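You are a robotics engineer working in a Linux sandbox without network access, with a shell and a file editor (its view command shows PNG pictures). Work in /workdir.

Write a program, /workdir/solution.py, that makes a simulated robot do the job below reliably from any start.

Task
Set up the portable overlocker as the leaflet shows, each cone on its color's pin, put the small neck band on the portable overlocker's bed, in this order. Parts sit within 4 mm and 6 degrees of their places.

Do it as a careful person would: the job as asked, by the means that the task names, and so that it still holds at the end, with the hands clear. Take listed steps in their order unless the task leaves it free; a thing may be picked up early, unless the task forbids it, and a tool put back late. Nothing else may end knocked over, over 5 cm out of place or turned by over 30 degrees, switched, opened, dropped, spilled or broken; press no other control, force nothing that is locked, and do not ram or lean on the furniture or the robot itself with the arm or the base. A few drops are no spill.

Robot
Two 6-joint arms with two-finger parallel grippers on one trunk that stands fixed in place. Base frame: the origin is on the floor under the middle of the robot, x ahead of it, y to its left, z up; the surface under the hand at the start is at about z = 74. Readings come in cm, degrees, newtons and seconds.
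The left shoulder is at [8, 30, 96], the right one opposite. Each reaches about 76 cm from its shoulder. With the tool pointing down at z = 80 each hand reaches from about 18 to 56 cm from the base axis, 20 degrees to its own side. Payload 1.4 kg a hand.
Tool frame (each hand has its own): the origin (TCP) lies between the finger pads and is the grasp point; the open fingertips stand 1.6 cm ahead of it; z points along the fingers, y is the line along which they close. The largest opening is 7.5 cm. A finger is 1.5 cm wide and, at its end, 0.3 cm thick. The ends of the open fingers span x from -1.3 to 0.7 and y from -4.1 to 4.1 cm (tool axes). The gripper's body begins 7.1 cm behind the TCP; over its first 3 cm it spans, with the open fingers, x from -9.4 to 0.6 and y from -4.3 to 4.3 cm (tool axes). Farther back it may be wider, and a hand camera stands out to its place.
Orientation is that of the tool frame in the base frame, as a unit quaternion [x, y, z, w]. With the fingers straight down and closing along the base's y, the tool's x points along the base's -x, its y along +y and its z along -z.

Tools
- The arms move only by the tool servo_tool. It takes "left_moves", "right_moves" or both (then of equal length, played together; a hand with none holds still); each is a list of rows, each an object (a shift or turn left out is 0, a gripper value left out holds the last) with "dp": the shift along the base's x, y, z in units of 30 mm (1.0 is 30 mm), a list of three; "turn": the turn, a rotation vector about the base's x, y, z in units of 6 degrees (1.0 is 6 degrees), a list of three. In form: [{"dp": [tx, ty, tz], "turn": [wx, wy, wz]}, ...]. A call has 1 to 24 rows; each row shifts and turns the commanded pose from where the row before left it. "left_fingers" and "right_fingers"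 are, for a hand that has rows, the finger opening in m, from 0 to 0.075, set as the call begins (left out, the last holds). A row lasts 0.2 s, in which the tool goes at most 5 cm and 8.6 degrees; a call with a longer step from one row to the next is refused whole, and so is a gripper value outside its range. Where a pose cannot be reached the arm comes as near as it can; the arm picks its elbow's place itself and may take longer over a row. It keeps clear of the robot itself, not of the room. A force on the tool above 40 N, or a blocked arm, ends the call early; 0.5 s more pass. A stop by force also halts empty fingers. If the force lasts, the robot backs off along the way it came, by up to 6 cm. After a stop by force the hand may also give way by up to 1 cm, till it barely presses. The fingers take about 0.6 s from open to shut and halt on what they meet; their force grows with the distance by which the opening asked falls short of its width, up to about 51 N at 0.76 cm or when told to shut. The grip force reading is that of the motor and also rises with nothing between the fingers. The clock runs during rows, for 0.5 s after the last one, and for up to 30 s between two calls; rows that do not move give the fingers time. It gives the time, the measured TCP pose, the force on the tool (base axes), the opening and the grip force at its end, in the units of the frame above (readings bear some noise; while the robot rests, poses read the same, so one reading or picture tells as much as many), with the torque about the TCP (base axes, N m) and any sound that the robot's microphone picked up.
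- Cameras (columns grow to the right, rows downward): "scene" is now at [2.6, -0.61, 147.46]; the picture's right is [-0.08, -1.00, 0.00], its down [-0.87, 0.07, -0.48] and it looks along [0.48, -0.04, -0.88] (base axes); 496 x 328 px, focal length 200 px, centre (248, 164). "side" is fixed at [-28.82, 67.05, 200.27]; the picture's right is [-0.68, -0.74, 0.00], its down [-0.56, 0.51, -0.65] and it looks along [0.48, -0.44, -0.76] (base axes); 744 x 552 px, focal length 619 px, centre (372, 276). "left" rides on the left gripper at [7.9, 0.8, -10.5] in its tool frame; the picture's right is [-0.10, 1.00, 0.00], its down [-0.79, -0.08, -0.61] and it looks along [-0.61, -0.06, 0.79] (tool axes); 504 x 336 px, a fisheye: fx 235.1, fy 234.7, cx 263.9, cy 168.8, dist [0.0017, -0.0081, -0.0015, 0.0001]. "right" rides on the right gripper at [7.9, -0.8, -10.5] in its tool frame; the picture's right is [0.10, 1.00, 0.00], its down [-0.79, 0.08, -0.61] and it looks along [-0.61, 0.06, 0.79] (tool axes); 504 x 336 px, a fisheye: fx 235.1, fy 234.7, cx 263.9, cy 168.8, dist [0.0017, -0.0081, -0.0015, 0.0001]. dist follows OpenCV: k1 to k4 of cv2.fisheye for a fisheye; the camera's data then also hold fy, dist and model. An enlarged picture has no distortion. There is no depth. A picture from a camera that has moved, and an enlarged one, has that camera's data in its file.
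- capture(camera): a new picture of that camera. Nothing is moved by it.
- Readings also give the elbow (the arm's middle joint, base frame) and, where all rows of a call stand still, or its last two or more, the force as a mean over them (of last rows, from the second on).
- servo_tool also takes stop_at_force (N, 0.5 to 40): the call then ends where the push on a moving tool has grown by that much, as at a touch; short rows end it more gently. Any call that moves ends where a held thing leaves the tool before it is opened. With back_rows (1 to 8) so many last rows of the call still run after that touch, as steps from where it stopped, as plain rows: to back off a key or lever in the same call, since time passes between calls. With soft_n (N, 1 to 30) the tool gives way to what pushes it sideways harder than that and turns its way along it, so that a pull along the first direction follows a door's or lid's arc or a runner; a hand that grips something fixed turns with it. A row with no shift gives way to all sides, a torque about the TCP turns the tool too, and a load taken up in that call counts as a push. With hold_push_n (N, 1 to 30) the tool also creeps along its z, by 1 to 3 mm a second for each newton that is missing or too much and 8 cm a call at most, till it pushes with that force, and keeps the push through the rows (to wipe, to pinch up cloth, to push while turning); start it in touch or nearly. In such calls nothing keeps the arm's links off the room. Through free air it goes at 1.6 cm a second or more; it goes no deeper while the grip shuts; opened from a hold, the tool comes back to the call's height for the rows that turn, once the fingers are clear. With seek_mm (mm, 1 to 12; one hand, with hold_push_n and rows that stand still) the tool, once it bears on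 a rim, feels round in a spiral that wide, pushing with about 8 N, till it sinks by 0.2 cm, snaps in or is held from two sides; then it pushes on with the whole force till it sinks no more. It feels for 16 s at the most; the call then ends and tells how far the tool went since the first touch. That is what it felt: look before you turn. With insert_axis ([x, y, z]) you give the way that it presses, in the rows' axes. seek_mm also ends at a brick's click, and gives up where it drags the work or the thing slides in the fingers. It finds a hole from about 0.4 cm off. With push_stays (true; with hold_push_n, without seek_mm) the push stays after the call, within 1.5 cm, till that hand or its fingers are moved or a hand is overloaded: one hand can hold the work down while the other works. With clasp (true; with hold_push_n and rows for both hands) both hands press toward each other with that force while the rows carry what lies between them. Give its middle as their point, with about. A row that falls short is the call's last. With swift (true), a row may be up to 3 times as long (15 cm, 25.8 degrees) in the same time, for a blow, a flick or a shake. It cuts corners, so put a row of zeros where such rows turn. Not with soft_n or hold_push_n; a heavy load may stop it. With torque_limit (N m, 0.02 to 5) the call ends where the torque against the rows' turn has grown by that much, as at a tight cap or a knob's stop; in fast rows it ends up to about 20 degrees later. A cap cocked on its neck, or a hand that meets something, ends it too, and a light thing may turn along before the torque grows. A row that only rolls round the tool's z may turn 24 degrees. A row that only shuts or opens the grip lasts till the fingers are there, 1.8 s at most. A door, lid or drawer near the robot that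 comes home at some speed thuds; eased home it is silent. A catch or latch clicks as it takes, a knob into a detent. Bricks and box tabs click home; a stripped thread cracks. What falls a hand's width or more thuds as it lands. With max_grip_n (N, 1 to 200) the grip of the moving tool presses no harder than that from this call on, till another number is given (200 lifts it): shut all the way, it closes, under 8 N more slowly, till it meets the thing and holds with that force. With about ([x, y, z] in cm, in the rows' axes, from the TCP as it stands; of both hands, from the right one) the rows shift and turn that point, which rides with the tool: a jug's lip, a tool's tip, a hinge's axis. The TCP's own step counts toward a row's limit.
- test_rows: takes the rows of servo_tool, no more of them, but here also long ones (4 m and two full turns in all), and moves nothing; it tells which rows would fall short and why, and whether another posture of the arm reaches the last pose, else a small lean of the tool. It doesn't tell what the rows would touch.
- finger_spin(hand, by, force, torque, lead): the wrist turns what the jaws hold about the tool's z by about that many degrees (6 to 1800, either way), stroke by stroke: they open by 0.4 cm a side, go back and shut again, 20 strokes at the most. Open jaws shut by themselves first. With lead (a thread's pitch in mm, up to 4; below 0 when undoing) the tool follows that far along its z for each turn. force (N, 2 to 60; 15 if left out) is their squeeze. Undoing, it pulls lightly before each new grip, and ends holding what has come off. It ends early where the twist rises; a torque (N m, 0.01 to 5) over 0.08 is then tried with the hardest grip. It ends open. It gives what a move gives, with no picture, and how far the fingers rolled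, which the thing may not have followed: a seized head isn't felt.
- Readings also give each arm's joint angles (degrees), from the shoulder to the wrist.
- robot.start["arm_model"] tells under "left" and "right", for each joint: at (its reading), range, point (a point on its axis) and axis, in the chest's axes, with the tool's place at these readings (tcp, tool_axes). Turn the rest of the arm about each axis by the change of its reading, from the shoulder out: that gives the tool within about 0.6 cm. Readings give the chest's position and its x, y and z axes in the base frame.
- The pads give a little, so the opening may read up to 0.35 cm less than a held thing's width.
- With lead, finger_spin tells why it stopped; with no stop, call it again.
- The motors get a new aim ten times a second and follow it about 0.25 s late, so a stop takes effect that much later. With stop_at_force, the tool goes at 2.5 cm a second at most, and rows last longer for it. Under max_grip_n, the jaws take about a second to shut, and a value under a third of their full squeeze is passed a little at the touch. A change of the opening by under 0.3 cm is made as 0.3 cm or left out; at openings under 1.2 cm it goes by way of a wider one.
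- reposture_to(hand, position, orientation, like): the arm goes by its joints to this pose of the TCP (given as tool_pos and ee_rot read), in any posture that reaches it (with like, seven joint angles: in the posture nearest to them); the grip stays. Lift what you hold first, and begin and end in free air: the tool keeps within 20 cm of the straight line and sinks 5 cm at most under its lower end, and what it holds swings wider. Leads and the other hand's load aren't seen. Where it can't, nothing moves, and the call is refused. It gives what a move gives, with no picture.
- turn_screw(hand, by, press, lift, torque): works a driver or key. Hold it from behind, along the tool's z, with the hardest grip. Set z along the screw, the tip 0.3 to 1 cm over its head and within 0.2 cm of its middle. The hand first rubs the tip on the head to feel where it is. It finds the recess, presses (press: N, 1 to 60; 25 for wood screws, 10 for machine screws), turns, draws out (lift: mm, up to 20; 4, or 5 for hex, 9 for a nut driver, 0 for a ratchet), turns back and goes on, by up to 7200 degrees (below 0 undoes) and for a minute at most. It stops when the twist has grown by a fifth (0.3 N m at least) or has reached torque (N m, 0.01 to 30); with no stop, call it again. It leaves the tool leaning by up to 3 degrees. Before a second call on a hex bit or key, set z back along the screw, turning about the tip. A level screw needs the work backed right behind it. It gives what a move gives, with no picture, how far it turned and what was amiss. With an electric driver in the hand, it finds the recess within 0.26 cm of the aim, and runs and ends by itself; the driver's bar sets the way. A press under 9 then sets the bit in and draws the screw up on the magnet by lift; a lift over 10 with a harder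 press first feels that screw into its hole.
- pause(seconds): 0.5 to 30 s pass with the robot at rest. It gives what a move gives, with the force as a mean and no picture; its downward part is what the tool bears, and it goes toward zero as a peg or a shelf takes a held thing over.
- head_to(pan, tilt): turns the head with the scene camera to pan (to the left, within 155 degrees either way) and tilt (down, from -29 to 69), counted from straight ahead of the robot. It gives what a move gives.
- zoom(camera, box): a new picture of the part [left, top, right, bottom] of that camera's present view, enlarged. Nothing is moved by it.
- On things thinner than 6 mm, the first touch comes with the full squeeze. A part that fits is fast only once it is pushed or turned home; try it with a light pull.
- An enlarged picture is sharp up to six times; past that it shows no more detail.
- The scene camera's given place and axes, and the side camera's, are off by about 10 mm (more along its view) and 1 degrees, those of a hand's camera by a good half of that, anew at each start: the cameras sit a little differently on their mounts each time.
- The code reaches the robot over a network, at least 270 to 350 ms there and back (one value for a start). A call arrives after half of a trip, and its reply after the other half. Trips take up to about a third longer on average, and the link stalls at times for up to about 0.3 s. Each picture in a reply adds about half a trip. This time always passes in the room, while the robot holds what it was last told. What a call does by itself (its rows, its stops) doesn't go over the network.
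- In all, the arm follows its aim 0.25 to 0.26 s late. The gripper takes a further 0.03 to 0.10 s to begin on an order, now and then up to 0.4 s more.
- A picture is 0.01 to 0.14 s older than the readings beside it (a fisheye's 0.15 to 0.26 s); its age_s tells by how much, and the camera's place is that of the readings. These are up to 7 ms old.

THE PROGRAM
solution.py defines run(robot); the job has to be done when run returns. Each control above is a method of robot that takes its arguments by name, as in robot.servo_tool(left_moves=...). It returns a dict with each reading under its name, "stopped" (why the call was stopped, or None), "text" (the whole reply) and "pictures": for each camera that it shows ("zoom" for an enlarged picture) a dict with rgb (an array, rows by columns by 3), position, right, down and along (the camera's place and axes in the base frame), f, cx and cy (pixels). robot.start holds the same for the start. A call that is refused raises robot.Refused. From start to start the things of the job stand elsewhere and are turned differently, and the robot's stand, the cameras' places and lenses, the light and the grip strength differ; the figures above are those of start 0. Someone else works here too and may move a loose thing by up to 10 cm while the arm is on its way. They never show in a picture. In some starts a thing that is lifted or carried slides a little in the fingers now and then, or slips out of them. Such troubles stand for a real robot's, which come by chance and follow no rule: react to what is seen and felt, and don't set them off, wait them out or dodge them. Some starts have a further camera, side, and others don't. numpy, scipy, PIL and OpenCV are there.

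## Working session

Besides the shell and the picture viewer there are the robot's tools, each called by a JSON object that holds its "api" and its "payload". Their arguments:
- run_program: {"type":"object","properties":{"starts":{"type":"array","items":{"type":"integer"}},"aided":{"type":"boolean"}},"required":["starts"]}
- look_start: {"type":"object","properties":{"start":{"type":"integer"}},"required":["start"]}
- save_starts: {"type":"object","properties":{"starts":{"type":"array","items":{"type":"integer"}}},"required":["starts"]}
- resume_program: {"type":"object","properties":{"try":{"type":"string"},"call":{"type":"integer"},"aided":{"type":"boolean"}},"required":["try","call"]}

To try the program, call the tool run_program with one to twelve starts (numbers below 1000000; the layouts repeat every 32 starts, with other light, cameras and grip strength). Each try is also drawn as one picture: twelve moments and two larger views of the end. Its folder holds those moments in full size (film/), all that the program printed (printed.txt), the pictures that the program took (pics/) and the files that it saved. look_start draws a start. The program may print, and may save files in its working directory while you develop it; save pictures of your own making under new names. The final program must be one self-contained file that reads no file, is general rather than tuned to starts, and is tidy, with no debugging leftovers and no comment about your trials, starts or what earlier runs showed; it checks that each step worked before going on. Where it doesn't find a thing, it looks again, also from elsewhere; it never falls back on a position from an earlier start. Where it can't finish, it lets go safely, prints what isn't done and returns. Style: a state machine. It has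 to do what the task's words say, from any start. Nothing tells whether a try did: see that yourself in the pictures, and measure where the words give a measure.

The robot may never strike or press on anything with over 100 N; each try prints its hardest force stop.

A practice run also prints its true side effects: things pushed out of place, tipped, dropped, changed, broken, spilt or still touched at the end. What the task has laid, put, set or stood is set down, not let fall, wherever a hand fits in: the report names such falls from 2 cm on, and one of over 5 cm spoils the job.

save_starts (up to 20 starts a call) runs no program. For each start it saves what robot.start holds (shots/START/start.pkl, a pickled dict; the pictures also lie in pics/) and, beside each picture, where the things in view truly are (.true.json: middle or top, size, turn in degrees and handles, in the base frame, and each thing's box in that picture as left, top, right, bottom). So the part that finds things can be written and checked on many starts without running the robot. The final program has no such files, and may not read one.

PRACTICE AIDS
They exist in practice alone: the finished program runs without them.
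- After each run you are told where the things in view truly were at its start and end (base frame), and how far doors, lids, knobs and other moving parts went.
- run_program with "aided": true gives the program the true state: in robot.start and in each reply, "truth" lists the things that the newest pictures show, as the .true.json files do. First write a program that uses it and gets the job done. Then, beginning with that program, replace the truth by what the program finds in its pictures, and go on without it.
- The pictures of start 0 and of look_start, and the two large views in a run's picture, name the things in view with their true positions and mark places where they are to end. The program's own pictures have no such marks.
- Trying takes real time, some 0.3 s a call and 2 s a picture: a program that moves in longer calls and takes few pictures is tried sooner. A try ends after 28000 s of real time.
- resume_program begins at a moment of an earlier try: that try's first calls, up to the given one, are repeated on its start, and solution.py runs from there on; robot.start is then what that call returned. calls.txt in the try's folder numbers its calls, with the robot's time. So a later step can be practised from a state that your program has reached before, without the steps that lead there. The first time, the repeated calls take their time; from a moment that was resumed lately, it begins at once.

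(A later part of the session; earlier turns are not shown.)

```bash
cd /workdir && cat src/g_plan.py; cat dev/dbg.py
```

```text
# --------------------------------------------------------------------------- planning

FAR = 3.0  # clearance beyond this counts for nothing


class Reach:
    """One arm's geometry: its true tool pose is its reading plus error modes whose sizes are learnt on the way."""

    def __init__(self, side):
        self.side = side
        count = Posture(side, np.zeros(6)).error_modes().shape[-1]
        self.errors, self.doubt = np.zeros(count), np.eye(count)

    def true_poses(self, posture):
        twists = posture.error_modes() @ self.errors
        return posture.p + twists[:, :3], spins(twists[:, 3:]) @ posture.R

    def joints_to(self, p, R):
        """The joint readings at which the tool truly has these poses, and their room to their limits."""
        joints, room = joints_for(self.side, p, R)
        for _ in range(2):
            twists = Posture(self.side, joints).error_modes() @ self.errors
            joints, room = joints_for(self.side, p - twists[:, :3], spins(-twists[:, 3:]) @ R)
        return joints, room

    def balls(self, joints, opening, load=None):
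        """Centres and radii of the links, the hand and the points of its load, for each row of joints."""
        posture = Posture(self.side, joints)
        p, R = self.true_poses(posture)
        hand = hand_balls(self.side, round(opening, 1))
        if load is not None:
            hand = np.vstack([hand, np.c_[load, np.zeros(len(load))]])
        centres = p[:, None] + hand[:, :3] @ R.transpose(0, 2, 1)
        return np.concatenate([posture.link_balls(), centres], 1), np.r_[LINK_RADII, hand[:, 3]]

    def body(self, joints, opening):
        """The arm as an obstacle to the other one."""
        centres, radii = self.balls(joints, opening)
        chosen = radii > 0.35
        return Body([Balls(centres[0, chosen], radii[chosen] + 1.0)])

    def clearance(self, joints, opening, obstacles, load=None, part=None):
        """The least gap to the obstacles and the arm's own foot; a part may lie closer, between the fingers."""
        centres, radii = self.balls(joints, opening, load)
        posture = Posture(self.side, joints)
        points, sizes = centres.reshape(-1, 3), np.tile(radii, len(centres))
        distances = sizes + FAR
        for body in obstacles:
            body.limit(points, distances)
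        if part is not None:
            own = sizes + FAR
            part.limit(points, own)
            distances = np.minimum(distances, own + np.where(sizes < 0.7, 0.5, 0))
        gaps = (distances - sizes).reshape(len(centres), -1).min(1)
        foot = np.tile(arm_base(self.side), (len(centres), 1, 1))
        own = np.concatenate([foot, foot - 7 * Z, centres[:, :3]], 1)
        hand = np.arange(len(radii)) >= len(LINK_RADII) - 4
        apart = np.linalg.norm(centres[:, hand, None] - own[:, None], axis=-1) - radii[hand, None] - 6.0
        radius = ((posture.wrist - arm_base(self.side)) * posture.outward).sum(1)
        return np.min([gaps, apart.min((1, 2)), radius - 9], axis=0)


class Site:
    """A tool pose at a part, with the way by which the open hand comes or leaves."""

    def __init__(self, tool, way, cost):
        self.tool, self.way, self.cost = tool, way, cost


APPROACH = 7.0


def best_site(reach, kind, grasp, pose, rise, obstacles):
    """The best way to have the grasp on a part at this pose, such that it can rise by so much in the hand."""
    frames = pose.R @ kind.symmetries
    p, R = pose.p + frames @ grasp.pose.p, frames @ grasp.pose.R
    if joints_for(reach.side, p, R)[1].max() < -8:
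        return None
    joints, room = reach.joints_to(p, R)
    raised, raised_room = reach.joints_to(p + rise * Z, R)
    room = np.minimum(room, raised_room)
    keep = np.flatnonzero(room > 1)
    if not len(keep):
        return None
    part = kind.body.at(pose)
    gap = reach.clearance(joints[keep], grasp.opening, obstacles, part=part)
    keep, gap = keep[gap > 0.1], gap[gap > 0.1]
    if not len(keep):
        return None
    p, R, joints, raised, room = p[keep], R[keep], joints[keep], raised[keep], room[keep]
    for share in (0.3, 0.65, 1.0):
        gap = np.minimum(gap, reach.clearance(joints + share * (raised - joints), grasp.width, obstacles) - 0.2 * share)
    best = None
    for way in (-R[:, :, 2], unit(Z - R[:, :, 2]), np.tile(Z, (len(p), 1))):
        away, away_room = reach.joints_to(p + APPROACH * way, R)
        least = gap
        for share in (0.15, 0.35, 0.65, 1.0):
            along = reach.joints_to(p + share * APPROACH * way, R)[0]
            least = np.minimum(least, reach.clearance(along, grasp.opening, obstacles, part=part) - 0.3 * share)
        slack = np.minimum(room, away_room)
        cost = (3 * ramp(least, 1.3, 0.1) ** 2 + 0.3 * ramp(least, FAR, 0) + 2 * ramp(slack, 14, 1) ** 2
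                + 0.6 * (joints[:, 4] / 80) ** 2 + 0.3 * (joints[:, 5] / 110) ** 2)
        cost[(least < 0.1) | (slack < 1)] = np.inf
        k = cost.argmin()
        if cost[k] < (best.cost if best else np.inf):
            best = Site(Pose(p[k], R[k]), APPROACH * way[k], cost[k])
    return best


class Hold:
    """An arm's grasp on a part at one site; without a site the part is in the hand already."""

    def __init__(self, arm, grasp, site, cost):
        self.arm, self.grasp, self.site, self.cost = arm, grasp, site, cost

    def body(self):
        """The arm as it stands at the site."""
        joints = self.arm.joints_to(self.site.tool.p[None], self.site.tool.R[None])[0]
        return self.arm.body(joints, self.grasp.opening)


class Leg:
    """What is done in one grasp: the part is taken by the pick and brought to the target, at the place.

    The target is its seat, a spot on the table, or a pose in the air where the taker takes it over.
    """

    def __init__(self, pick, target, place, cost, final=False, taker=None):
        self.arm, self.grasp, self.pick = pick.arm, pick.grasp, pick.site
        self.target, self.place, self.cost, self.final, self.taker = target, place, cost, final, taker


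class Planner:
    """Plans how a part gets from where it is to its seat, over which it needs room to rise."""

    def __init__(self, arms, kind, start, goal, rise, obstacles, held=None):
        self.arms, self.kind, self.obstacles, self.held = arms, kind, obstacles, held
        self.start, self.goal, self.rise = start, goal, rise
        self.options = [(arm, grasp) for grasp in sorted(kind.grasps, key=lambda g: g.cost) for arm in arms]
        self.pick, self.place = lru_cache(None)(self.pick), lru_cache(None)(self.place)

    def hold(self, arm, grasp, pose, rise, cost, others=()):
        site = best_site(arm, self.kind, grasp, pose, rise, [*self.obstacles, *others])
        return site and Hold(arm, grasp, site, cost + site.cost)

    def pick(self, arm, grasp):
        return self.held or self.hold(arm, grasp, self.start, self.kind.lift, grasp.cost)

    def place(self, arm, grasp):
        return self.hold(arm, grasp, self.goal, self.rise, grasp.sway)

    def direct(self):
        best = None
        for arm, grasp in [(self.held.arm, self.held.grasp)] if self.held else self.options:
            bound = best.cost if best else np.inf
            pick = grasp.cost + grasp.sway < bound and self.pick(arm, grasp)
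            place = pick and pick.cost + grasp.sway < bound and self.place(arm, grasp)
            if place and pick.cost + place.cost < bound:
                best = Leg(pick, self.goal, place.site, pick.cost + place.cost, final=True)
        return best

    def few(self, find, extra):
        """The cheapest few holds of each arm at each width, with grasps that differ."""
        chosen = []
        for hold in sorted(filter(None, (find(*option) for option in self.options)), key=lambda h: h.cost + extra(h)):
            own = [h.grasp.pose for h in chosen if h.arm is hold.arm and h.grasp.width == hold.grasp.width]
            if len(own) < 5 and all(norm(hold.grasp.pose.twist_to(pose) * [6, 6, 6, 1, 1, 1]) > 17 for pose in own):
                chosen.append(Hold(hold.arm, hold.grasp, hold.site, hold.cost + extra(hold)))
        return chosen

    def cheapest(self, holds, pose, rise, bound, others=()):
        """The best of these holds that also serves at the pose, and how it does, if cheaper than bound."""
        best = None
        for hold in holds:
            there = hold.cost < bound and self.hold(hold.arm, hold.grasp, pose, rise, hold.cost, others)
            if there and there.cost < bound:
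                best, bound = (hold, there), there.cost
        return best or (None, None)

    def detour(self, stops, aloft, bound):
        """The first leg of the best plan with a change of grasp at one of the stops, if cheaper than bound."""
        picks = [self.held] if self.held else self.few(self.pick, lambda hold: 0)
        places = self.few(self.place, lambda hold: hold.grasp.cost)
        best, rise = None, 0.0 if aloft else self.kind.lift
        for stop, taker in product(stops, self.arms):
            takes = [hold for hold in places if hold.arm is taker]
            gives = [hold for hold in picks if not (aloft and hold.arm is taker)]
            if not takes or not gives:
                continue
            pick, down = self.cheapest(gives, stop, rise, bound - takes[0].cost)
            up = down and self.cheapest(takes, stop, rise, bound - down.cost, [down.body()] if aloft else [])[1]
            if up and aloft:
                down = self.hold(pick.arm, pick.grasp, stop, rise, pick.cost, [up.body()])
            if up and down and down.cost + up.cost < bound:
                bound = down.cost + up.cost
                best = Leg(pick, stop, down.site, bound + DETOUR_COST, taker=up if aloft else None)
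        return best

    def plan(self, table_stops, air_stops):
        best = self.direct()
        for stops, aloft in ((table_stops, False), (air_stops, True)):
            if not best or best.cost > 4.5 + 3 * (not best.final):
                best = self.detour(stops, aloft, best.cost - DETOUR_COST if best else np.inf) or best
        return best


DETOUR_COST = 1.0
JOINT_TRAVEL = np.array([0.7, 0.7, 0.6, 0.4, 0.3, 0.2])  # roughly the hand's way in cm per degree
PATH_MARGIN = 2.0


def travel(a, b):
    return np.linalg.norm((a - b) * JOINT_TRAVEL, axis=-1)


class Course:
    """The search for joint waypoints from start to goal that keep clear of the obstacles."""

    def __init__(self, reach, start, goal, opening, obstacles, load):
        self.side, self.ends, self.margin = reach.side, np.array([start, goal]), PATH_MARGIN
        self.clearance = lambda joints: reach.clearance(joints, opening, obstacles, load)
        self.end_gaps = self.clearance(self.ends)

    def free_share(self, a, b):
        """How much of the way from a to b is clear; near the ends less room has to do."""
        count = int(travel(a, b)) + 1
        joints = a + np.outer(np.arange(1, count + 1) / count, b - a)
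        needed = (self.end_gaps + 0.12 * travel(joints[:, None], self.ends)).min(1) - 0.15
        blocked = self.clearance(joints) < np.minimum(needed, self.margin)
        return blocked.argmax() / count if blocked.any() else 1.0

    def passable(self, a, b):
        return self.free_share(a, b) == 1

    def arches(self):
        """Ways that go up, across and down, the shortest first."""
        ends, paths = Posture(self.side, self.ends), []
        for rise, back, level in product((4, 8, 13, 19, 26, 34), (0, 8), (0, 1)):
            heights = rise + level * (ends.p[:, 2].max() - ends.p[:, 2])
            shifts = np.outer(heights, Z) - back * ends.outward
            (low, low_room), (high, room) = (joints_for(self.side, ends.p + k * shifts, ends.R) for k in (0.4, 1))
            if min(*low_room, *room) > 3:
                paths.append(np.array([self.ends[0], low[0], high[0], high[1], low[1], self.ends[1]]))
        return sorted(paths, key=lambda path: travel(path[1:], path[:-1]).sum())

    def grown(self, generator, tries):
        """A way where two random trees from the ends meet, or None."""
        wide = np.array([35, 45, 45, 50, 35, 30])
        low, high = np.maximum(self.ends.min(0) - wide, JOINT_LOW + 4), np.minimum(self.ends.max(0) + wide, JOINT_HIGH - 4)
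        low[2] = max(low[2], 32)
        trees = [[[end]] for end in self.ends]
        for turn in range(tries):
            target, joined = generator.uniform(low, high), []
            for tree in trees[::1 if turn % 2 else -1]:
                branch = tree[travel(np.array([path[-1] for path in tree]), target).argmin()]
                share = self.free_share(branch[-1], target)
                target = branch[-1] + (1 if share == 1 else 0.7 * share) * (target - branch[-1])
                if travel(branch[-1], target) < 1 and share < 1:
                    break
                tree.append(branch + [target])
                joined.append(share == 1)
            if joined[1:] == [True]:
                return trees[0][-1] + trees[1][-1][-2::-1]
        return None

    def shortened(self, path, generator, tries):
        path = list(path)
        for _ in range(tries):
            if len(path) > 2:
                i, j = np.sort(generator.choice(len(path) - 1, 2, replace=False))
                a, b = (path[k] + np.clip(generator.uniform(-0.5, 1.5), 0, 1) * (path[k + 1] - path[k]) for k in (i, j))
                if self.passable(a, b):
                    path = path[:i + 1] + [a, b] + path[j + 1:]
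                    path = path[:1] + [q for p, q in zip(path, path[1:]) if travel(p, q) > 1e-6]
        return path

    def find(self):
        for path in [self.ends, *self.arches()]:
            if all(self.passable(path[k], path[k + 1]) for k in np.argsort(-travel(path[1:], path[:-1]))):
                return list(path)
        generator = np.random.default_rng(0)
        for self.margin in (PATH_MARGIN, PATH_MARGIN / 2):
            path = self.grown(generator, 700)
            if path is not None:
                return self.shortened(path, generator, 40)
        return None
import pickle,time,traceback,os
np.set_printoptions(suppress=True,precision=2,linewidth=200)
T0=time.time(); DBG={'n':0,'truth':None,'calls':0}; LOGF=open('log.txt','w')
def say(*a): print(f'[{DBG["calls"]}|{DBG.get("clock",0):.0f}|{time.time()-T0:.0f}]',*a,flush=True,file=LOGF)
_call=Rig.call
def call(self,control,**kw):
    try: r=_call(self,control,**kw)
    except Exception as e: say('REFUSED',control,e); raise
    DBG['calls']+=1; DBG['clock']=r.get('clock',DBG.get('clock',0))
    if r.get('truth') and r.get('pictures'): DBG['truth']=r['truth']
    if r.get('stopped'): say('STOPPED',str(r['stopped'])[:110])
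    if 'sound' in r.get('text','').lower(): say('SOUND',[l for l in r['text'].split('\n') if 'sound' in l.lower()])
    DBG['last']=r
    return r
Rig.call=call
def overlay(pic,bodies,tag,others=(),scale=2):
    im=cv2.resize((255*(pic.rgb[...,::-1]/255.)**.75).astype(np.uint8),None,fx=scale,fy=scale,interpolation=cv2.INTER_CUBIC)
    for b in bodies:
        e=Edges(pic,b,[o for o in bodies if o is not b]+list(others),b.pose.p)
        for u,w in zip(e.pixels,e.crease):
            cv2.circle(im,tuple(np.round(((u+.5)*scale-.5)*8).astype(int)),6,(255,255,0) if w else (255,0,255),-1,cv2.LINE_AA,3)
    cv2.imwrite(f'o{DBG["calls"]:04d}_{tag}.jpg',im,[1,85])
def true_machine():
    for t in DBG['truth'] or []:
        if 'top' in t: DBG['M']=upright(t['top'],t['yaw'])@Pose((11,17,-9.5))
    return DBG.get('M')
def versus(bench,part):
    M=true_machine()
    if M is None: return ''
    mine=bench.machine.pose.local(part.middle); C=[t for t in DBG['truth'] if t['name'].split()[-1]==part.name.split()[-1] and 'centre' in t]
    if not C: return 'untold'
    t=min(C,key=lambda t:norm(M.local(t['centre'])-mine))
    return f"err {mine-M.local(t['centre'])} true tilt {t.get('tilt')} yaw {t.get('yaw')}"
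_refit=Bench.refit
def refit(self,part,pictures,cov,search=False):
    b=part.pose; q=_refit(self,part,pictures,cov,search); d=b.twist_to(part.pose)
    say(f'refit {part.name} q{q:.2f} at',self.machine.pose.local(part.pose.p),f't{part.pose.tilt:.1f} y{part.pose.yaw:.1f} d{norm(d[:3]):.2f}/{norm(d[3:]):.1f}',versus(self,part))
    for i,p in enumerate(pictures): overlay(p,[part.body,self.machine],part.name.split()[-1]+str(i),self.things(part))
    return q
Bench.refit=refit
_learn=Arm.learn
def learn(self,pic,lm,others):
    b=self.tool; f=_learn(self,pic,lm,others); d=b.twist_to(self.tool)
    if (f.quality<.5 and f.agreed>15) or norm(d[:3])>.3 or norm(d[3:])>.6 or not self.calibrated: say(f'learn {self.name} q{f.quality:.2f} n{f.agreed:.0f}',d)
    if not self.calibrated: overlay(pic,[lm],'cal',others,1)
    return f
Arm.learn=learn
_fm=Arm.find_mount
def fm(self,pic):
    q,m=_fm(self,pic); say(f'mount {self.name} q{q:.2f}',self.given_mount.twist_to(m),pic.white); return q,m
Arm.find_mount=fm
_survey=Bench.survey
def survey(self):
    p=_survey(self); overlay(p,[self.machine]+[q.body for q in self.parts if q.pose],'survey',scale=1)
    lost=[q.name for q in self.parts if not q.pose]; say('survey M',self.machine.pose.p,f'{self.machine.pose.yaw:.1f}','lost',lost,'heaps',len(self.heaps))
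    return p
Bench.survey=survey
_lower=Hands.lower
def lower(self,part,goal,force):
    b=goal.local(part.pose.p); h=_lower(self,part,goal,force); say(f'lower F{force} from {b} h {h:.2f}',goal.local(part.pose.p)[:2],part.arm.force.round()); return h
Hands.lower=lower
_grip=Hands.grip
def grip(self,part,arm,grasp,hold):
    try: _grip(self,part,arm,grasp,hold)
    finally: say('grip',arm.opening,'of',grasp.width)
Hands.grip=grip
_follow=Arm.follow
def follow(self,path,speed):
    ok=_follow(self,path,speed)
    if not ok: say('MISS joints',self.joints,'path',np.round(path).astype(int).tolist(),txt(DBG['last']))
    return ok
Arm.follow=follow
def traced(name):
    f=getattr(Job,name)
    def g(self):
        if name not in('plan','survey'): say('==',name.upper(),self.step.name)
        try: r=f(self)
        except Setback as e: say('!! SETBACK',e); raise
        if name=='plan':
            l=self.leg; d=lambda s:s and f'{s.cost:.1f}(t{angle_between(s.tool.R[:,2],-Z):.0f} h{heading(s.tool.R[:,2]):.0f})'
            say(f'== PLAN {self.step.name} {l.cost:.1f} {l.arm.name} w{l.grasp.width}',self.part.pose.p,d(l.pick),d(l.place),'final' if l.final else f'via {l.target.p} {l.target.yaw:.0f}/{l.target.tilt:.0f}','air' if l.taker else '','yield' if self.hands.heaps_yield else '')
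        return r
    setattr(Job,name,g)
for _s in State:
    if _s is not State.END: traced(_s.name.lower())
def txt(r): return (r['text'].split('clock')[0]+'|'+r['text'].split('head pan')[1][20:]).replace('\n',' ')[:600]
FITS=[]; _fit=fit_pose
def fit_pose(body,pictures,covariance,others=(),pivot=None,search=True):
    pics=[(int(p.rgb.sum()),p.pose,p.white,list(p.blockers)) for p in pictures]
    f=_fit(body,pictures,covariance,others,pivot,search)
    if pictures[0].rgb.shape[1]<600 and len(FITS)<400: FITS.append(dict(call=DBG['calls'],pics=pics,body=body,cov=covariance,others=list(others),pivot=pivot,search=search,fit=f,truth=DBG['truth']))
    return f
def dump():
    import sys,types
    m=types.ModuleType(__name__); m.__dict__.update(globals()); sys.modules[__name__]=m
    pickle.dump(FITS,open('fits.pkl','wb'))
_run=run
def run(robot):
    try: _run(robot)
    finally: dump(); print(f'real {time.time()-T0:.0f}s, cpu {time.process_time():.0f}s, {DBG["calls"]} calls')
SETBACKS_A_STEP=int(5)
import io,base64
def snapshot(job):
    import sys,types
    m=types.ModuleType(__name__); m.__dict__.update(globals()); sys.modules[__name__]=m
    kinds=[s.kind for s in job.steps]
    class P(pickle.Pickler):
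        def persistent_id(s,o):
            if o is job.robot: return 'robot'
            if isinstance(o,Kind): return kinds.index(o)
    with open(f'snap{DBG["calls"]}.pkl','wb') as f: P(f).dump(job.__dict__)
def restore(job,data):
    kinds=[s.kind for s in job.steps]; robot=job.robot
    class U(pickle.Unpickler):
        def persistent_load(s,k): return robot if k=='robot' else kinds[k]
        def find_class(s,m,n): return globals()[n] if n in globals() and not m.startswith(('numpy','scipy','builtins','copyreg')) else super().find_class(m,n)
    job.__dict__.update(U(io.BytesIO(data)).load())
_plan=Job.plan
def plan(self):
    snapshot(self); return _plan(self)
Job.plan=plan
RESUME=None
_init=Job.__init__
def init(self,robot):
    if RESUME is None: return _init(self,robot)
    class Fake: start=RESUME_START
    _init(self,Fake); self.robot=robot; restore(self,base64.b64decode(RESUME[1])); DBG['calls']=RESUME[0]
    Job.start=lambda self:State.PLAN
Job.__init__=init
```

```bash
cd /workdir && cat src/c_vision.py
```

```text
# --------------------------------------------------------------------------- pictures

CONE_COLOURS = ('blue', 'green', 'red', 'yellow')
COLOUR_NAMES = CONE_COLOURS + ('teal', 'white', 'grey', 'dark', 'metal', 'lit')
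HUES = {  # hue, its half range and the least saturation
    'blue': (218, 18, 0.36), 'green': (137, 20, 0.28), 'red': (356, 12, 0.36), 'yellow': (50, 11, 0.52),
    'teal': (178, 19, 0.22), 'wood': (37, 18, 0.15)}


def ramp(value, zero, one):
    return np.clip((value - zero) / (one - zero), 0, 1)


CLIPPED = 248


def white_in(rgb):
    """The colour of well-lit white in a picture that shows some."""
    pixels = np.asarray(rgb)[::2, ::2].reshape(-1, 3) + 1.0
    least = pixels.min(1)
    low, high = np.percentile(least, [95, 99])
    white = np.median(pixels[(least >= low) & (least <= high)], 0)
    for _ in range(3):
        shade = pixels / white
        plain = pixels[(np.ptp(shade, axis=1) < 0.13 * shade.max(1)) & (shade.min(1) > 0.6) & (pixels.max(1) < CLIPPED)]
        if len(plain) > 100:
            cast = np.median(plain / plain.mean(1, keepdims=True), 0)
            white = cast * white.min() / cast.min()
    return white


def round_kernel(radius):
    return cv2.getStructuringElement(cv2.MORPH_ELLIPSE, (2 * radius + 1,) * 2)


class Picture:
    """A camera picture with its place in the room and its white-balanced colour classes."""

    def __init__(self, data, white=None):
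        self.rgb = np.asarray(data['rgb'])
        self.f = np.array([data['f'], data.get('fy', data['f'])], float)
        self.c = np.array([data['cx'], data['cy']], float) - 0.5
        self.dist = data.get('dist')
        u, _, v = np.linalg.svd(np.array([data['right'], data['down'], data['along']], float).T)
        self.given = self.pose = Pose(data['position'], u @ v)
        self.image = cv2.GaussianBlur(self.rgb.astype(np.float32), (0, 0), 0.6)
        self.free = np.ones(self.rgb.shape[:2], np.uint8)
        self.free[:2], self.free[-2:], self.free[:, :2], self.free[:, -2:] = 0, 0, 0, 0
        if self.dist is not None:
            rows, columns = np.indices(self.free.shape)
            self.free[np.hypot(columns - self.c[0], rows - self.c[1]) > 1.06 * self.f[0]] = 0
        self.white = np.asarray(white_in(self.rgb) if white is None else white, np.float32)
        self.hue, self.saturation, self.value = cv2.split(cv2.cvtColor((self.image + 2) / self.white, cv2.COLOR_RGB2HSV))
        self.blockers, self.classes = [], {}

    def colour(self, name, blur=0.0):
        """How much each pixel looks like the colour, from 0 to 1."""
        if (name, blur) not in self.classes:
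            if blur:
                share = cv2.GaussianBlur(self.colour(name), (0, 0), blur)
            elif name in HUES:
                hue, spread, least = HUES[name]
                share = (ramp(np.abs(wrap(self.hue - hue)), spread + 4, spread - 4)
                         * ramp(self.saturation, least - 0.07, least + 0.07) * ramp(self.value, 0.1, 0.2))
            elif name == 'white':
                share = ramp(self.saturation, 0.32, 0.2) * ramp(self.value, 0.34, 0.58) * (1 - self.colour('wood'))
            elif name == 'grey':
                cold = ramp(np.abs(wrap(self.hue - 215)), 70, 40)
                bright = ramp(self.value - 0.2 * cold * ramp(self.saturation, 0.02, 0.08), 0.75, 0.9)
                share = (ramp(self.saturation - 0.1 * cold, 0.28, 0.16) * ramp(self.value, 0.08, 0.22)
                         * (1 - 0.6 * bright) * (1 - self.colour('wood')))
            elif name == 'dark':
                share = ramp(self.value, 0.5, 0.28) * ramp(self.saturation * self.value, 0.2, 0.1)
            elif name == 'lit':
                share = ramp(self.value / cv2.GaussianBlur(self.value, (0, 0), 3), 0.98, 1.07)
            else:
                share = np.full_like(self.hue, 0.5)
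            self.classes[name, blur] = share.astype(np.float32)
        return self.classes[name, blur]

    def bend(self, angle):
        k, square = self.dist, angle * angle
        return 1 + square * (k[0] + square * (k[1] + square * (k[2] + square * k[3])))

    def project(self, points):
        local = self.pose.local(points)
        if self.dist is None:
            return local[..., :2] / np.maximum(local[..., 2:], 0.05) * self.f + self.c
        radius = np.maximum(np.hypot(local[..., 0], local[..., 1]), 1e-9)
        angle = np.minimum(np.arctan2(radius, local[..., 2]), 1.6)
        return local[..., :2] * (angle * self.bend(angle) / radius)[..., None] * self.f + self.c

    def rays(self, pixels):
        flat = (np.asarray(pixels, float) - self.c) / self.f
        if self.dist is None:
            return unit(np.concatenate([flat, np.ones_like(flat[..., :1])], -1)) @ self.pose.R.T
        angle = radius = np.maximum(np.linalg.norm(flat, axis=-1, keepdims=True), 1e-9)
        for _ in range(4):
            angle = radius / self.bend(angle)
        return np.concatenate([flat / radius * np.sin(angle), np.cos(angle)], -1) @ self.pose.R.T

    def on_level(self, pixels, z):
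        """Where the pixels' rays meet the level plane at height z."""
        rays = self.rays(pixels)
        return self.pose.p + rays * ((z - self.pose.p[2]) / np.minimum(rays[..., 2:], -1e-3))

    @staticmethod
    def sample(image, pixels):
        pixels = np.clip(pixels, -9, 9999).astype(np.float32)
        flat = pixels.reshape(-1, 1, 2) if pixels.ndim != 3 else pixels
        return cv2.remap(image, flat, None, cv2.INTER_LINEAR).reshape(pixels.shape[:-1] + image.shape[2:])

    def shows(self, pixels):
        return self.sample(self.free, pixels) > 0 if len(pixels) else np.zeros(0, bool)

    def silhouette(self, body, margin=0):
        """A mask of the pixels that the body covers."""
        mask = np.zeros_like(self.free)
        for piece in (piece for shape in body.solids for piece in shape.pieces):
            points = body.pose(piece)
            points = points[self.pose.local(points)[:, 2] > 0.5]
            if len(points) > 2:
                hull = cv2.convexHull((8 * np.clip(self.project(points), -4000, 4000)).round().astype(np.int32))
                cv2.fillConvexPoly(mask, hull, 1, shift=3)
        return cv2.dilate(mask, round_kernel(margin)) > 0


# --------------------------------------------------------------------------- fitting models to pictures

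class Edges:
    """The outline samples of a body that a picture should show."""

    def __init__(self, picture, body, others, pivot):
        eye = picture.pose.p
        rows, colours = body.outline(eye)
        keep = np.flatnonzero(rows[:, 9])
        pixels = picture.project(rows[keep, :3])
        lengths = np.linalg.norm(picture.project(rows[keep, :3] + rows[keep, 3:6]) - pixels, axis=1) * picture.shows(pixels)
        keep = keep[np.diff(np.cumsum(np.r_[0.5, np.minimum(lengths / SAMPLE_SPACING, 1)]).astype(int)) > 0]
        for blocker in [body, *others, *picture.blockers]:
            if len(keep):
                keep = keep[~blocker.hides(rows[keep, :3] + 0.04 * rows[keep, 6:9], eye)]
        self.picture, self.index, self.colours = picture, keep, colours[keep]
        self.points, self.weights, self.crease = rows[keep, :3], np.abs(rows[keep, 9]), rows[keep, 9] < 0
        self.pixels, self.threads = picture.project(self.points), self.colours < len(CONE_COLOURS)
        slopes = np.stack([picture.project(self.points + 0.01 * a) - self.pixels for a in np.eye(3)], -1) / 0.01
        along = unit(np.einsum('nij,nj->ni', slopes, rows[keep, 3:6]))
        across = along[:, ::-1] * [1, -1]
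        self.normals = across * np.where(np.einsum('ni,nij,nj->n', across, slopes, rows[keep, 6:9]) < 0, -1, 1)[:, None]
        turns = np.radians(np.cross((self.points - pivot)[:, None], slopes))
        self.motion = np.concatenate([slopes, turns], -1)
        self.motion_across = np.einsum('ni,nij->nj', self.normals, self.motion)

    def __len__(self):
        return len(self.index)

    def shares(self, pixels, blur=0.0, chosen=None):
        """How much each sample's pixels look like the colour that should lie within it."""
        colours = self.colours if chosen is None else self.colours[chosen]
        result = np.zeros(pixels.shape[:2], np.float32)
        for k in np.unique(colours):
            result[colours == k] = Picture.sample(self.picture.colour(COLOUR_NAMES[k], blur), pixels[colours == k])
        return result

    def contrast(self, twists, width):
        """For each twist of the body: how well its colour lies within the outline and not outside."""
        chosen = np.flatnonzero(~self.crease)
        chosen = chosen[::len(chosen) // 350 + 1]
        if not len(chosen):
            return np.zeros(len(twists))
        pixels = self.pixels[chosen, None] + (self.motion[chosen] @ twists.T).transpose(0, 2, 1)
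        step, blur = width * self.normals[chosen, None], round(0.6 * width)
        difference = self.shares(pixels - step, blur, chosen) - self.shares(pixels + step, blur, chosen)
        return self.weights[chosen] @ (difference * self.picture.shows(pixels)) * len(self) / len(chosen)

    def profiles(self, reach):
        """Offsets across the outline within reach pixels; for each sample the slope there, and how clear an edge lies there."""
        offsets = np.arange(-reach - 2.5, reach + 2.6, 0.5)
        pixels = self.pixels[:, None] + offsets[None, :, None] * self.normals[:, None]
        along = (self.normals[:, ::-1] * [1, -1])[:, None]
        profile = sum(Picture.sample(self.picture.image, pixels + k * along) for k in (-0.8, 0, 0.8)) / 3
        light = 0.3 * self.picture.white.mean() + 0.7 * profile.mean(2).max(1, keepdims=True)
        slope = np.linalg.norm(profile[:, 6:-4] - profile[:, 4:-6], axis=2) / light
        share = self.shares(pixels)
        within = np.maximum(share, self.shares(pixels - SHEEN * self.normals[:, None]) * self.threads[:, None])[:, 1:-9]
        fitting = (0.12 + 0.88 * within) * (1 - 0.7 * share[:, 9:-1] * within)
        fitting[self.crease] = 0.6
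        peaks = (slope > np.roll(slope, 1, axis=1)) & (slope >= np.roll(slope, -1, axis=1))
        clear = peaks * ramp(slope, 0.015, 0.13) * fitting
        clear[:, [0, -1]] = 0
        return offsets[5:-5], slope, clear

    def measure(self, reach):
        """Each sample's offset to the best edge within reach pixels, and how clear that edge is."""
        offsets, slope, clear = self.profiles(reach)
        rows, best = np.arange(len(self)), (clear * np.exp(-0.7 * (offsets / reach) ** 2)).argmax(1)
        a, b, c = (slope[rows, best + k - len(offsets) * (k > 0)] for k in (-1, 0, 1))
        return offsets[best] + np.clip(0.25 * (a - c) / np.minimum(a - 2 * b + c, -1e-9), -0.3, 0.3), clear[rows, best]

    def support(self, twists, width):
        """For each twist of the body: how much of its outline meets an edge within width pixels."""
        shifts = self.motion_across @ twists.T
        offsets, _, clear = self.profiles(min(int(np.abs(shifts).max()) + 3, 90))
        near = cv2.dilate(ramp(clear, 0.05, 0.3), np.ones((1, 2 * round(2 * width) + 1)))
        near = cv2.GaussianBlur(near - near.mean(1, keepdims=True), (0, 1), width)
        places = np.clip(np.rint(2 * (shifts - offsets[0])), 0, len(offsets) - 1).astype(int)
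        return self.weights @ np.take_along_axis(near, places, 1)


class Fit:
    """A body's fitted pose, the information that the pictures gave on it, and how much outline agreed."""

    def __init__(self, pose, information, agreed, expected, surprise):
        self.pose, self.information, self.agreed = pose, information, agreed
        self.quality = agreed / max(expected, 1.0)
        self.merit = self.quality - 0.004 * surprise


def spread(shift, turn):
    """Covariance of a twist from its standard deviations (one number or three each)."""
    return np.diag(np.r_[np.broadcast_to(shift, 3), np.broadcast_to(turn, 3)] ** 2)


def turned(covariance, R):
    """A twist covariance that is given in the axes R, in outer axes."""
    both = np.kron(np.eye(2), R)
    return both @ covariance @ both.T


def search_pose(body, pictures, covariance, others, pivot):
    """Annealed random search for the twist under which the body's colours fill its outline."""
    generator, root = np.random.default_rng(0), np.linalg.cholesky(covariance)
    best, pose = np.zeros(6), body.pose
    for scale in (1.4, 0.8, 0.45, 0.25, 0.14, 0.08):
        here = pivot + (root @ best)[:3]
        views = [v for v in (Edges(p, body.at(pose), others, here) for p in pictures) if len(v)]
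        if not views:
            break
        steps = np.vstack([np.zeros(6), scale * generator.standard_normal((700, 6))])
        blurs = [scale * np.median(np.linalg.norm(v.motion_across @ root, axis=1)) for v in views]
        scores = sum(v.contrast(steps @ root.T, np.clip(0.45 * b, 1.5, 7)) for v, b in zip(views, blurs))
        scores = scores - 0.004 * sum(v.weights.sum() for v in views) * ((best + steps) ** 2).sum(1)
        best = best + steps[np.argsort(-scores)[:4]].mean(0)
        pose = body.pose.moved(root @ best, pivot)
        if max(blurs) < 1.5:
            break
    return pose


def scanned_poses(body, pictures, covariance, others, pivot):
    """A few poses in which the outline meets many edges; bare metal has no colour to search by."""
    generator, root = np.random.default_rng(0), np.linalg.cholesky(covariance)
    views = [v for v in (Edges(p, body, others, pivot) for p in pictures) if len(v)]
    steps = 1.3 * generator.standard_normal((6000, 6))
    for width, scale in ((3, 0.25), (1.5, 0.1), (1, 0)):
        scores = sum(v.support(steps @ root.T, width) for v in views) - 0.5 * (steps ** 2).sum(1)
        marks = np.vstack([v.motion_across[::7] for v in views]) @ root @ steps.T if views else steps.T
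        best = []
        for _ in range(8 if scale else 3):
            best.append(steps[scores.argmax()])
            scores[np.abs(marks - marks[:, scores.argmax(), None]).max(0) < 3 * width + 3] = -np.inf
        steps = np.repeat(best, 500 if scale else 1, 0)
        steps = steps + scale * generator.standard_normal(steps.shape)
    return [body.pose.moved(root @ step, pivot) for step in steps]


def refined(body, pose, pictures, covariance, others, pivot):
    """The fit to the nearest edges, starting from this pose."""
    anchor, prior = body.pose.local(pivot), np.linalg.inv(covariance)
    for reach in (6, 4, 3, 2):
        here = pose(anchor)
        views = [v for v in (Edges(p, body.at(pose), others, here) for p in pictures) if len(v)]
        if not views:
            return Fit(body.pose, np.zeros((6, 6)), 0.0, 0.0, 0.0)
        motion, weights = np.vstack([v.motion_across for v in views]), np.concatenate([v.weights for v in views])
        reach = min(reach, 2 + round(2 * np.sqrt(np.percentile((motion @ covariance * motion).sum(1), 80))))
        offsets, clear = (np.concatenate(x) for x in zip(*(v.measure(reach) for v in views)))
        away = np.r_[here - pivot, spin_of(pose.R @ body.pose.R.T)]
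        step = np.zeros(6)
        for tolerance in np.linspace(0.6, 0.3, 4) * reach:
            trust = weights * clear / (1 + ((offsets - motion @ step) / tolerance) ** 2) ** 2
            information = (motion.T * trust) @ motion / EDGE_NOISE ** 2
            step = np.linalg.solve(information + prior, (motion.T * trust) @ offsets / EDGE_NOISE ** 2 - prior @ away)
        pose = pose.moved(step, here)
    agreed = weights @ ((np.abs(offsets - motion @ step) < 1.3) * ramp(clear, 0.1, 0.3))
    return Fit(pose, information, agreed, weights.sum(), (away + step) @ prior @ (away + step))


def fit_pose(body, pictures, covariance, others=(), pivot=None, search=True):
    """Fits the body's outline to the pictures; its present pose and the covariance are the prior."""
    pivot = body.pose.p if pivot is None else pivot
    starts = [body.pose, search_pose(body, pictures, covariance, others, pivot)] if search else [body.pose]
    if search and body.shapes[0].colour == 'metal':
        starts += scanned_poses(body, pictures, covariance, others, pivot)
    return max((refined(body, pose, pictures, covariance, others, pivot) for pose in starts), key=lambda fit: fit.merit)


SAMPLE_SPACING = 3.0  # pixels
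SHEEN = 4.0  # pixels; so far from a cone's edge the thread's gloss may hide its colour
EDGE_NOISE = 1.0  # pixels; more than one sample's scatter, since neighbours err together
```

```bash
cd /workdir && cat src/h_survey.py; sed -n 1,99p src/a_math.py | grep -E "^(def|class|    def|[A-Z_]+ =|import|from)" ; cat dev/build.py dev/lg
```

```text
# --------------------------------------------------------------------------- finding things in the scene camera's view

TABLE_TOP, BOARD = 74.0, 0.8


def peaks(share, radius, count):
    """Pixels at the middles of the thickest patches, a radius apart."""
    heap = cv2.GaussianBlur(share[::2, ::2].astype(np.float32), (0, 0), radius / 5)
    floor, found = max(0.3 * heap.max(), 0.02), []
    while len(found) < count and heap.max() > floor:
        spot = cv2.minMaxLoc(heap)[3]
        found.append(2 * np.array(spot))
        cv2.circle(heap, spot, radius // 2, 0, -1)
    return found


def patches(mask, least):
    """The pixels of each connected patch of at least this size, the largest first."""
    _, labels, stats, _ = cv2.connectedComponentsWithStats(mask.astype(np.uint8))
    areas = stats[1:, cv2.CC_STAT_AREA]
    return [np.argwhere(labels == k + 1)[:, ::-1] for k in np.argsort(-areas) if areas[k] >= least]


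def grown(mask, radius):
    return cv2.distanceTransform(1 - mask.astype(np.uint8), cv2.DIST_L2, 3) <= radius


def opened(mask, radius):
    """The part of the mask that is at least twice the radius wide."""
    return grown(~grown(~mask, radius), radius)


def closed(mask, radius):
    return ~opened(~mask, radius)


def table_in(picture):
    """The table top's ranges in x and y."""
    wood = opened((picture.colour('wood') > 0.5) & (picture.value > 0.3), 3)
    x, y, _ = picture.on_level(patches(wood, 0)[0], TABLE_TOP).T
    near, far = np.percentile(x[np.abs(y) < 30], [0.5, 99.7])
    return np.array([(near, far), np.percentile(y[np.abs(x - far + 8) < 6], [0.3, 99.7])])


def over_table(picture, table, height=0.0):
    """A mask of the pixels that show what lies over the table at this height."""
    rows, columns = picture.free.shape
    spots = picture.on_level(np.dstack(np.meshgrid(np.arange(1, columns, 3), np.arange(1, rows, 3))), TABLE_TOP + height)
    inside = ((spots[..., :2] > table[:, 0]) & (spots[..., :2] < table[:, 1])).all(2)
    return cv2.resize(inside.astype(np.uint8), (columns, rows), interpolation=cv2.INTER_NEAREST) > 0


def likely_poses(picture, body, guesses, span, turn, others):
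    """Scores and poses, the best first: each guess slid and turned until its colours fill its outline."""
    slides = np.linspace(-span, span, 11)
    twists = np.array([(x, y, 0, 0, 0, w) for x in slides for y in slides for w in {-turn, 0, turn}])
    results = []
    for guess in guesses:
        pivot = guess(np.mean(body.bounds(), 0))
        edges = Edges(picture, body.at(guess), others, pivot)
        if len(edges) > 10:
            width = np.clip(0.2 * span * np.median(np.linalg.norm(edges.motion_across[:, :2], axis=1)), 2, 7)
            scores = edges.contrast(twists, width) / (edges.weights[~edges.crease].sum() + 8)
            results.append((scores.max(), guess.moved(twists[scores.argmax()], pivot)))
    return sorted(results, key=lambda result: -result[0])


def find_machine(picture, machine):
    """The machine's fit, searched round the teal patches."""
    head = np.array([0.2, -19.5, 24])
    spots = picture.on_level(peaks(picture.colour('teal'), 60, 3), TABLE_TOP + head[2])
    guesses = [upright(spot, yaw) @ Pose(-head) for spot in spots for yaw in range(0, 360, 12)]
    fits = []
    for _, pose in likely_poses(picture, machine, guesses, 4.0, 4, [])[:4]:
        fits.append(fit_pose(machine.at(pose), [picture], spread(1.5, (1.2, 1.2, 3)), pivot=pose(MACHINE_MIDDLE)))
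    return max(fits, key=lambda fit: fit.quality, default=None)


def likeness(picture, kind, fit, others):
    """How well a fitted part agrees with the picture: by its edges, and by its colour within."""
    inside = picture.silhouette(Body([Hull(kind.showy.pieces[0])], fit.pose))
    pixels = np.argwhere(inside)[:, ::-1][::7]
    if len(pixels) < 5:
        return 0.0
    centre = fit.pose((kind.showy.low + kind.showy.high) / 2)
    points = picture.pose.p + picture.rays(pixels) * norm(centre - picture.pose.p)
    seen = ~np.any([body.hides(points, picture.pose.p) for body in [*others, *picture.blockers]], axis=0)
    fill = picture.colour(kind.colour)[pixels[seen, 1], pixels[seen, 0]].sum() / (seen.sum() + 0.1 * len(seen))
    return fit.quality * float(ramp(fill, 0.15, 0.6))


def resting_doubt(kind, pose, shift, turn, tilt):
    """The covariance of a part that lies on the table or a board."""
    doubt = spread((shift, shift, 0.4), (tilt, tilt, turn))
    flat = turned(np.diag([1, 1, 1, 1, 1, 0.01 if kind.round else 1]), pose.R)
    return flat @ doubt @ flat


def sight(picture, kind, pose, others, shift=0.5):
    """The likeness and pose of a part that is expected near this pose."""
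    tilt = 5 if kind.round else 1
    fit = fit_pose(kind.body.at(pose), [picture], resting_doubt(kind, pose, shift, 4, tilt), others, pose(kind.middle))
    return likeness(picture, kind, fit, others) * (1.0 if pose.tilt < 45 else 0.85 ** (len(kind.rests) - 1)), fit.pose


def sightings(picture, kind, table, open_area, others, count):
    """Likenesses and poses, the best first, of where parts of this kind may lie in the open area."""
    mark = (kind.showy.low + kind.showy.high) / 2
    sizes = np.sort(kind.showy.high - kind.showy.low)
    scale = picture.f[0] / (picture.pose.p[2] - TABLE_TOP - mark[2])
    share = picture.colour(kind.colour)
    share = share * (open_area & ~opened(closed(share * open_area > 0.3, 6), 0.65 * scale * norm(sizes[:2])))
    guesses = []
    for rest in kind.rests:
        height = BOARD / 2 + rest(mark)[2]
        for spot in peaks(share * over_table(picture, table, height), int(np.clip(4 * sizes[2], 24, 45)), 20):
            guesses += [Pose(picture.on_level(spot, TABLE_TOP + height) - R @ mark, R) for R in kind.turnings(rest, 15)]
    found = []
    for _, pose in likely_poses(picture, kind.body, guesses, np.clip(0.3 * sizes[2], 1.5, 3.5), 5, others):
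        near = [(score, other) for score, other in found if norm(pose(mark) - other(mark)) < 2]
        if not any(score > 0.75 or angle_between(pose.R[:, 2], other.R[:, 2]) < 60 for score, other in near):
            found.append(sight(picture, kind, pose, others))
        if len(found) >= 4 + 5 * count or sum(score > 0.75 for score, _ in found) >= count:
            break
    score, pose = max(found, key=lambda result: result[0], default=(1, None))
    if score < 0.85 and not kind.round:
        found += [sight(picture, kind, pose @ Pose(slide * X), others) for slide in (-4.5, -3, -1.5, 1.5, 3, 4.5)]
    return sorted(found, key=lambda result: -result[0])


def heap_over(picture, pixels, slope):
    """A hull for an unknown thing that fills these pixels and rises from its near foot at this slope."""
    eye = picture.pose.p
    edge = cv2.convexHull(pixels)[:, 0]
    edge = np.vstack([a + np.outer(midpoints(int(norm(b - a)) + 1), b - a) for a, b in zip(edge, np.roll(edge, -1, 0))])
    feet = picture.on_level(edge, TABLE_TOP)
    bearing, radius = np.arctan2(*(feet - eye).T[1::-1]), np.hypot(*(feet - eye).T[:2])
    nearest = np.where(np.abs(bearing[:, None] - bearing) < 0.01, radius, np.inf).min(1)
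    share = slope * (radius - nearest) / (eye[2] - TABLE_TOP + slope * radius)
    return Body([Hull(np.vstack([feet[::12] - Z, (feet + share[:, None] * (eye - feet))[::12]]))])


def clutter_in(picture, table, open_area):
    """The pixels of each thing on the table that is neither wood nor a known part."""
    inner = table + [1.5, -1.5]
    backdrop = Body([Box(inner[0, 1] + np.array([-1, 0]), inner[1], (TABLE_TOP, TABLE_TOP + 32))])
    behind = picture.silhouette(backdrop) & (picture.value > 0.5)
    area, glare = open_area & (over_table(picture, inner) | behind), picture.rgb.max(2) >= CLIPPED
    odd = (picture.colour('wood') < 0.3) & ~glare & area
    odd |= closed(odd, 14) & glare & area
    within = over_table(picture, inner + [[6, 0], [0, 0]])
    return [pixels for pixels in patches(opened(closed(opened(odd, 1), 5), 7), 900) if within[tuple(pixels.T[::-1])].sum() > 300]


def bare_spots(picture, table, open_area):
    """Points of the table top, a centimetre apart, and how far each is from anything but bare table."""
    red, green, _ = cv2.split(cv2.GaussianBlur(picture.image, (0, 0), 2) + 1)
    wood = (picture.colour('wood', 2) > 0.5) & open_area
    bare = wood & (green / red > np.median((green / red)[wood & over_table(picture, table)]) - 0.055)
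    x, y = np.meshgrid(np.arange(*table[0]), np.arange(*table[1]))
    points = np.dstack([x, y, 0 * x + TABLE_TOP])
    free = np.pad(Picture.sample(bare.astype(np.uint8), picture.project(points)), 1)
    return points.reshape(-1, 3), cv2.distanceTransform(free, cv2.DIST_L2, 3)[1:-1, 1:-1].ravel()
from copy import copy
from enum import Enum
from functools import lru_cache, partial
from itertools import product
import cv2
import numpy as np
from scipy.spatial import ConvexHull
from scipy.spatial.distance import cdist
from scipy.spatial.transform import Rotation
def unit(v):
def norm(v):
def wrap(angle, period=360.0):
def spin(vector):
def spins(vectors):
def spin_of(matrix):
def spin_onto(a, b):
def angle_between(a, b):
def heading(v):
class Pose:
    def __init__(self, p=(0, 0, 0), R=None):
    def __matmul__(self, other):
    def __call__(self, points):
    def local(self, points):
    def inv(self):
    def shifted(self, by):
    def moved(self, twist, pivot=None):
    def twist_to(self, other):
    def yaw(self):
    def tilt(self):
def upright(p, yaw=0.0):
import glob,sys,base64,pickle
s=''.join(open(f).read() for f in sorted(glob.glob('/workdir/src/[a-z]_*.py')))
for f in sys.argv[1:]:
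    if '@' in f:
        run,call=f.split('@'); d=glob.glob(f'/workdir/runs/{run}*')[0]
        st=pickle.load(open('/workdir/shots/0/start.pkl','rb')); st={k:v for k,v in st.items() if k.startswith(('left','right','pictures'))}
        st['pictures']={k:{**v,'rgb':v['rgb'][:40,:40].copy()} for k,v in st['pictures'].items() if k in('left','right')}
        s+=f'\nRESUME=({call},{base64.b64encode(open(f"{d}/snap{call}.pkl","rb").read())})\nRESUME_START=pickle.loads(base64.b64decode({base64.b64encode(pickle.dumps(st))}))\n'
    else: s+='\n\n'+open('/workdir/dev/'+f+'.py').read()
open('/workdir/solution.py','w').write(s); compile(s,'solution.py','exec'); print(s.count('\n'),'lines',len(s)//1000,'kB')
#!/bin/bash
# usage: lg RUN [grep -v patterns...]
f=$(ls -d /workdir/runs/$1*/ | head -1)log.txt; shift
a=(); for p in "$@"; do a+=(-e "$p"); done
grep -v -e STOPPED -e '== [AGC]' -e '== SEAT' "${a[@]}" $f | sed 's/true tilt/T/; s/cone holder/holder/; s/  */ /g; s/\[ /[/g' | cut -c1-135
```

```bash
cd /workdir && grep -n "lower F" runs/027_start16/log.txt | head -30 | cut -c1-140; head -c 1200 runs/027_start16/calls.txt; grep -n hold_push runs/027_start16/calls.txt | head -8 | cut -c1-260
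```

```text
31:[59|120|64] lower F2 from [ 0.02 -0.12  1.68] h 1.14 [-0.09 -0.07] [-3. -2.  3.]
62:[109|201|120] lower F2 from [-0.03  0.01  1.39] h 1.17 [0.63 0.12] [-2. -2.  8.]
67:[119|212|128] lower F2 from [-0.01 -0.01  1.32] h 1.21 [0.64 0.11] [-2. -1.  6.]
72:[129|223|134] lower F2 from [ 0.42 -0.02  1.56] h 1.14 [0.91 0.14] [ 1. -1.  4.]
77:[138|233|141] lower F2 from [-0.04 -0.11  1.38] h 0.94 [ 0.12 -0.02] [-7. -3.  7.]
82:[149|245|149] lower F2 from [-0.16  0.19  1.31] h 0.80 [0.14 0.32] [-2. -1.  4.]
87:[159|256|156] lower F2 from [-0.03 -0.06  1.4 ] h 0.56 [ 0.19 -0.01] [-7. -3. 11.]
92:[169|267|165] lower F2 from [0.36 0.05 1.41] h 1.05 [0.87 0.17] [-2. -1.  6.]
97:[178|278|173] lower F2 from [-0.3  -0.04  1.36] h 0.25 [0.17 0.05] [ 0. -1.  4.]
114:[207|328|199] lower F2 from [ 0.04 -0.01  7.88] h 4.48 [-0.02  0.02] [ 1. -1.  2.]
115:[208|333|201] lower F5 from [-0.02  0.02  4.48] h -0.28 [-0.01  0.03] [-6.  2.  6.]
130:[240|386|231] lower F2 from [0.03 0.03 7.66] h 5.65 [0.03 0.01] [ 0. -0.  1.]
131:[241|391|235] lower F5 from [0.03 0.01 5.65] h 1.03 [ 0.02 -0.01] [-1.  0. -0.]
132:[242|394|237] lower F9 from [ 0.02 -0.01  1.03] h -0.24 [0.04 0.01] [ 2. -1. 10.]
147:[274|447|268] lower F2 from [-0.01 -0.01  7.63] h 5.74 [-0.02 -0.03] [0. 0. 2.]
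148:[275|452|271] lower F5 from [-0.02 -0.03  5.74] h 1.93 [-0.04  0.08] [-0. -1.  2.]
149:[276|456|273] lower F9 from [-0.04  0.08  1.93] h -0.19 [-0.05  0.09] [ 0. -0. 12.]
164:[309|509|305] lower F2 from [-0.14 -0.14  7.77] h 6.23 [-0.1 -0.1] [ 1. -0.  1.]
165:[310|515|309] lower F5 from [-0.1  -0.1   6.23] h 3.24 [-0.01 -0.04] [-0. -0.  2.]
166:[311|519|312] lower F9 from [-0.01 -0.04  3.24] h -0.07 [-0.06 -0.02] [0. 0. 4.]
181:[343|572|340] lower F2 from [-0.   -0.11  7.48] h 4.35 [ 0.   -0.17] [ 8. -3.  0.]
182:[344|576|343] lower F5 from [ 0.   -0.17  4.35] h -0.16 [-0.02 -0.18] [ 4. -2.  7.]
196:[375|634|380] lower F2 from [-0.1   1.88 -0.21] h 1.23 [-0.11  1.23] [-2. -3.  1.]
209:[404|686|431] lower F2 from [ 0.02 -0.03  7.37] h -0.22 [ 0.63 -0.15] [-0. -1.  2.]
224:[435|736|462] lower F2 from [0.01 0.06 7.44] h 5.18 [0.06 0.05] [-0. -1. -0.]
225:[436|742|465] lower F5 from [0.06 0.05 5.18] h 0.75 [0.01 0.2 ] [-1.  0.  0.]
226:[437|744|468] lower F9 from [0.01 0.2  0.75] h -0.11 [0.33 0.1 ] [-4.  1.  7.]
241:[471|798|502] lower F2 from [0.01 0.   7.36] h 5.08 [-0.1   0.04] [0. 0. 0.]
242:[472|803|505] lower F5 from [-0.1   0.04  5.08] h 0.97 [-0.08  0.13] [-0. -0. -0.]
243:[473|805|507] lower F9 from [-0.08  0.13  0.97] h -0.06 [ 0.21 -0.01] [-0.  0.  7.]
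1 1.7 s servo_tool
2 3.6 s servo_tool
3 5.5 s servo_tool
4 9.0 s servo_tool
5 10.9 s servo_tool
6 12.8 s servo_tool
7 14.7 s servo_tool
8 18.2 s servo_tool
9 19.6 s head_to
10 20.0 s capture
11 20.5 s zoom
12 21.1 s zoom
13 21.6 s zoom
14 22.1 s zoom
15 22.6 s zoom
16 23.2 s zoom
17 33.9 s servo_tool
18 38.0 s servo_tool
19 38.4 s capture
20 42.2 s servo_tool
21 42.7 s capture
22 46.3 s servo_tool
23 46.7 s capture
24 50.6 s servo_tool
25 50.9 s capture
26 55.2 s servo_tool
27 56.7 s servo_tool
28 60.7 s servo_tool
29 61.1 s capture
30 65.7 s servo_tool
31 66.0 s capture
32 71.3 s servo_tool
33 71.7 s capture
34 75.1 s servo_tool
35 75.5 s capture
36 79.2 s servo_tool
37 81.5 s servo_tool
38 86.0 s servo_tool
39 86.3 s capture
40 89.3 s servo_tool
41 89.8 s capture
42 91.9 s servo_tool
43 93.8 s servo_tool
44 95.4 s servo_tool
45 95.8 s capture
46 102.4 s servo_tool
47 107.8 s servo_tool
48 108.2 s capture
49 108.8 s capture
50 109.4 s zoom
51 110.9 s servo_tool
52 111.9 s servo_tool
53 113.1 s servo_tool
54 113.5 s capture
55 114.0 s zoom
56 115.4 s servo_tool
57 116.5 s servo_tool
58 117.7 s servo_tool
59 120.5 s servo_tool
60 122.2 s servo_tool
61 124.2 s servo_tool
62 124.5 s c
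```

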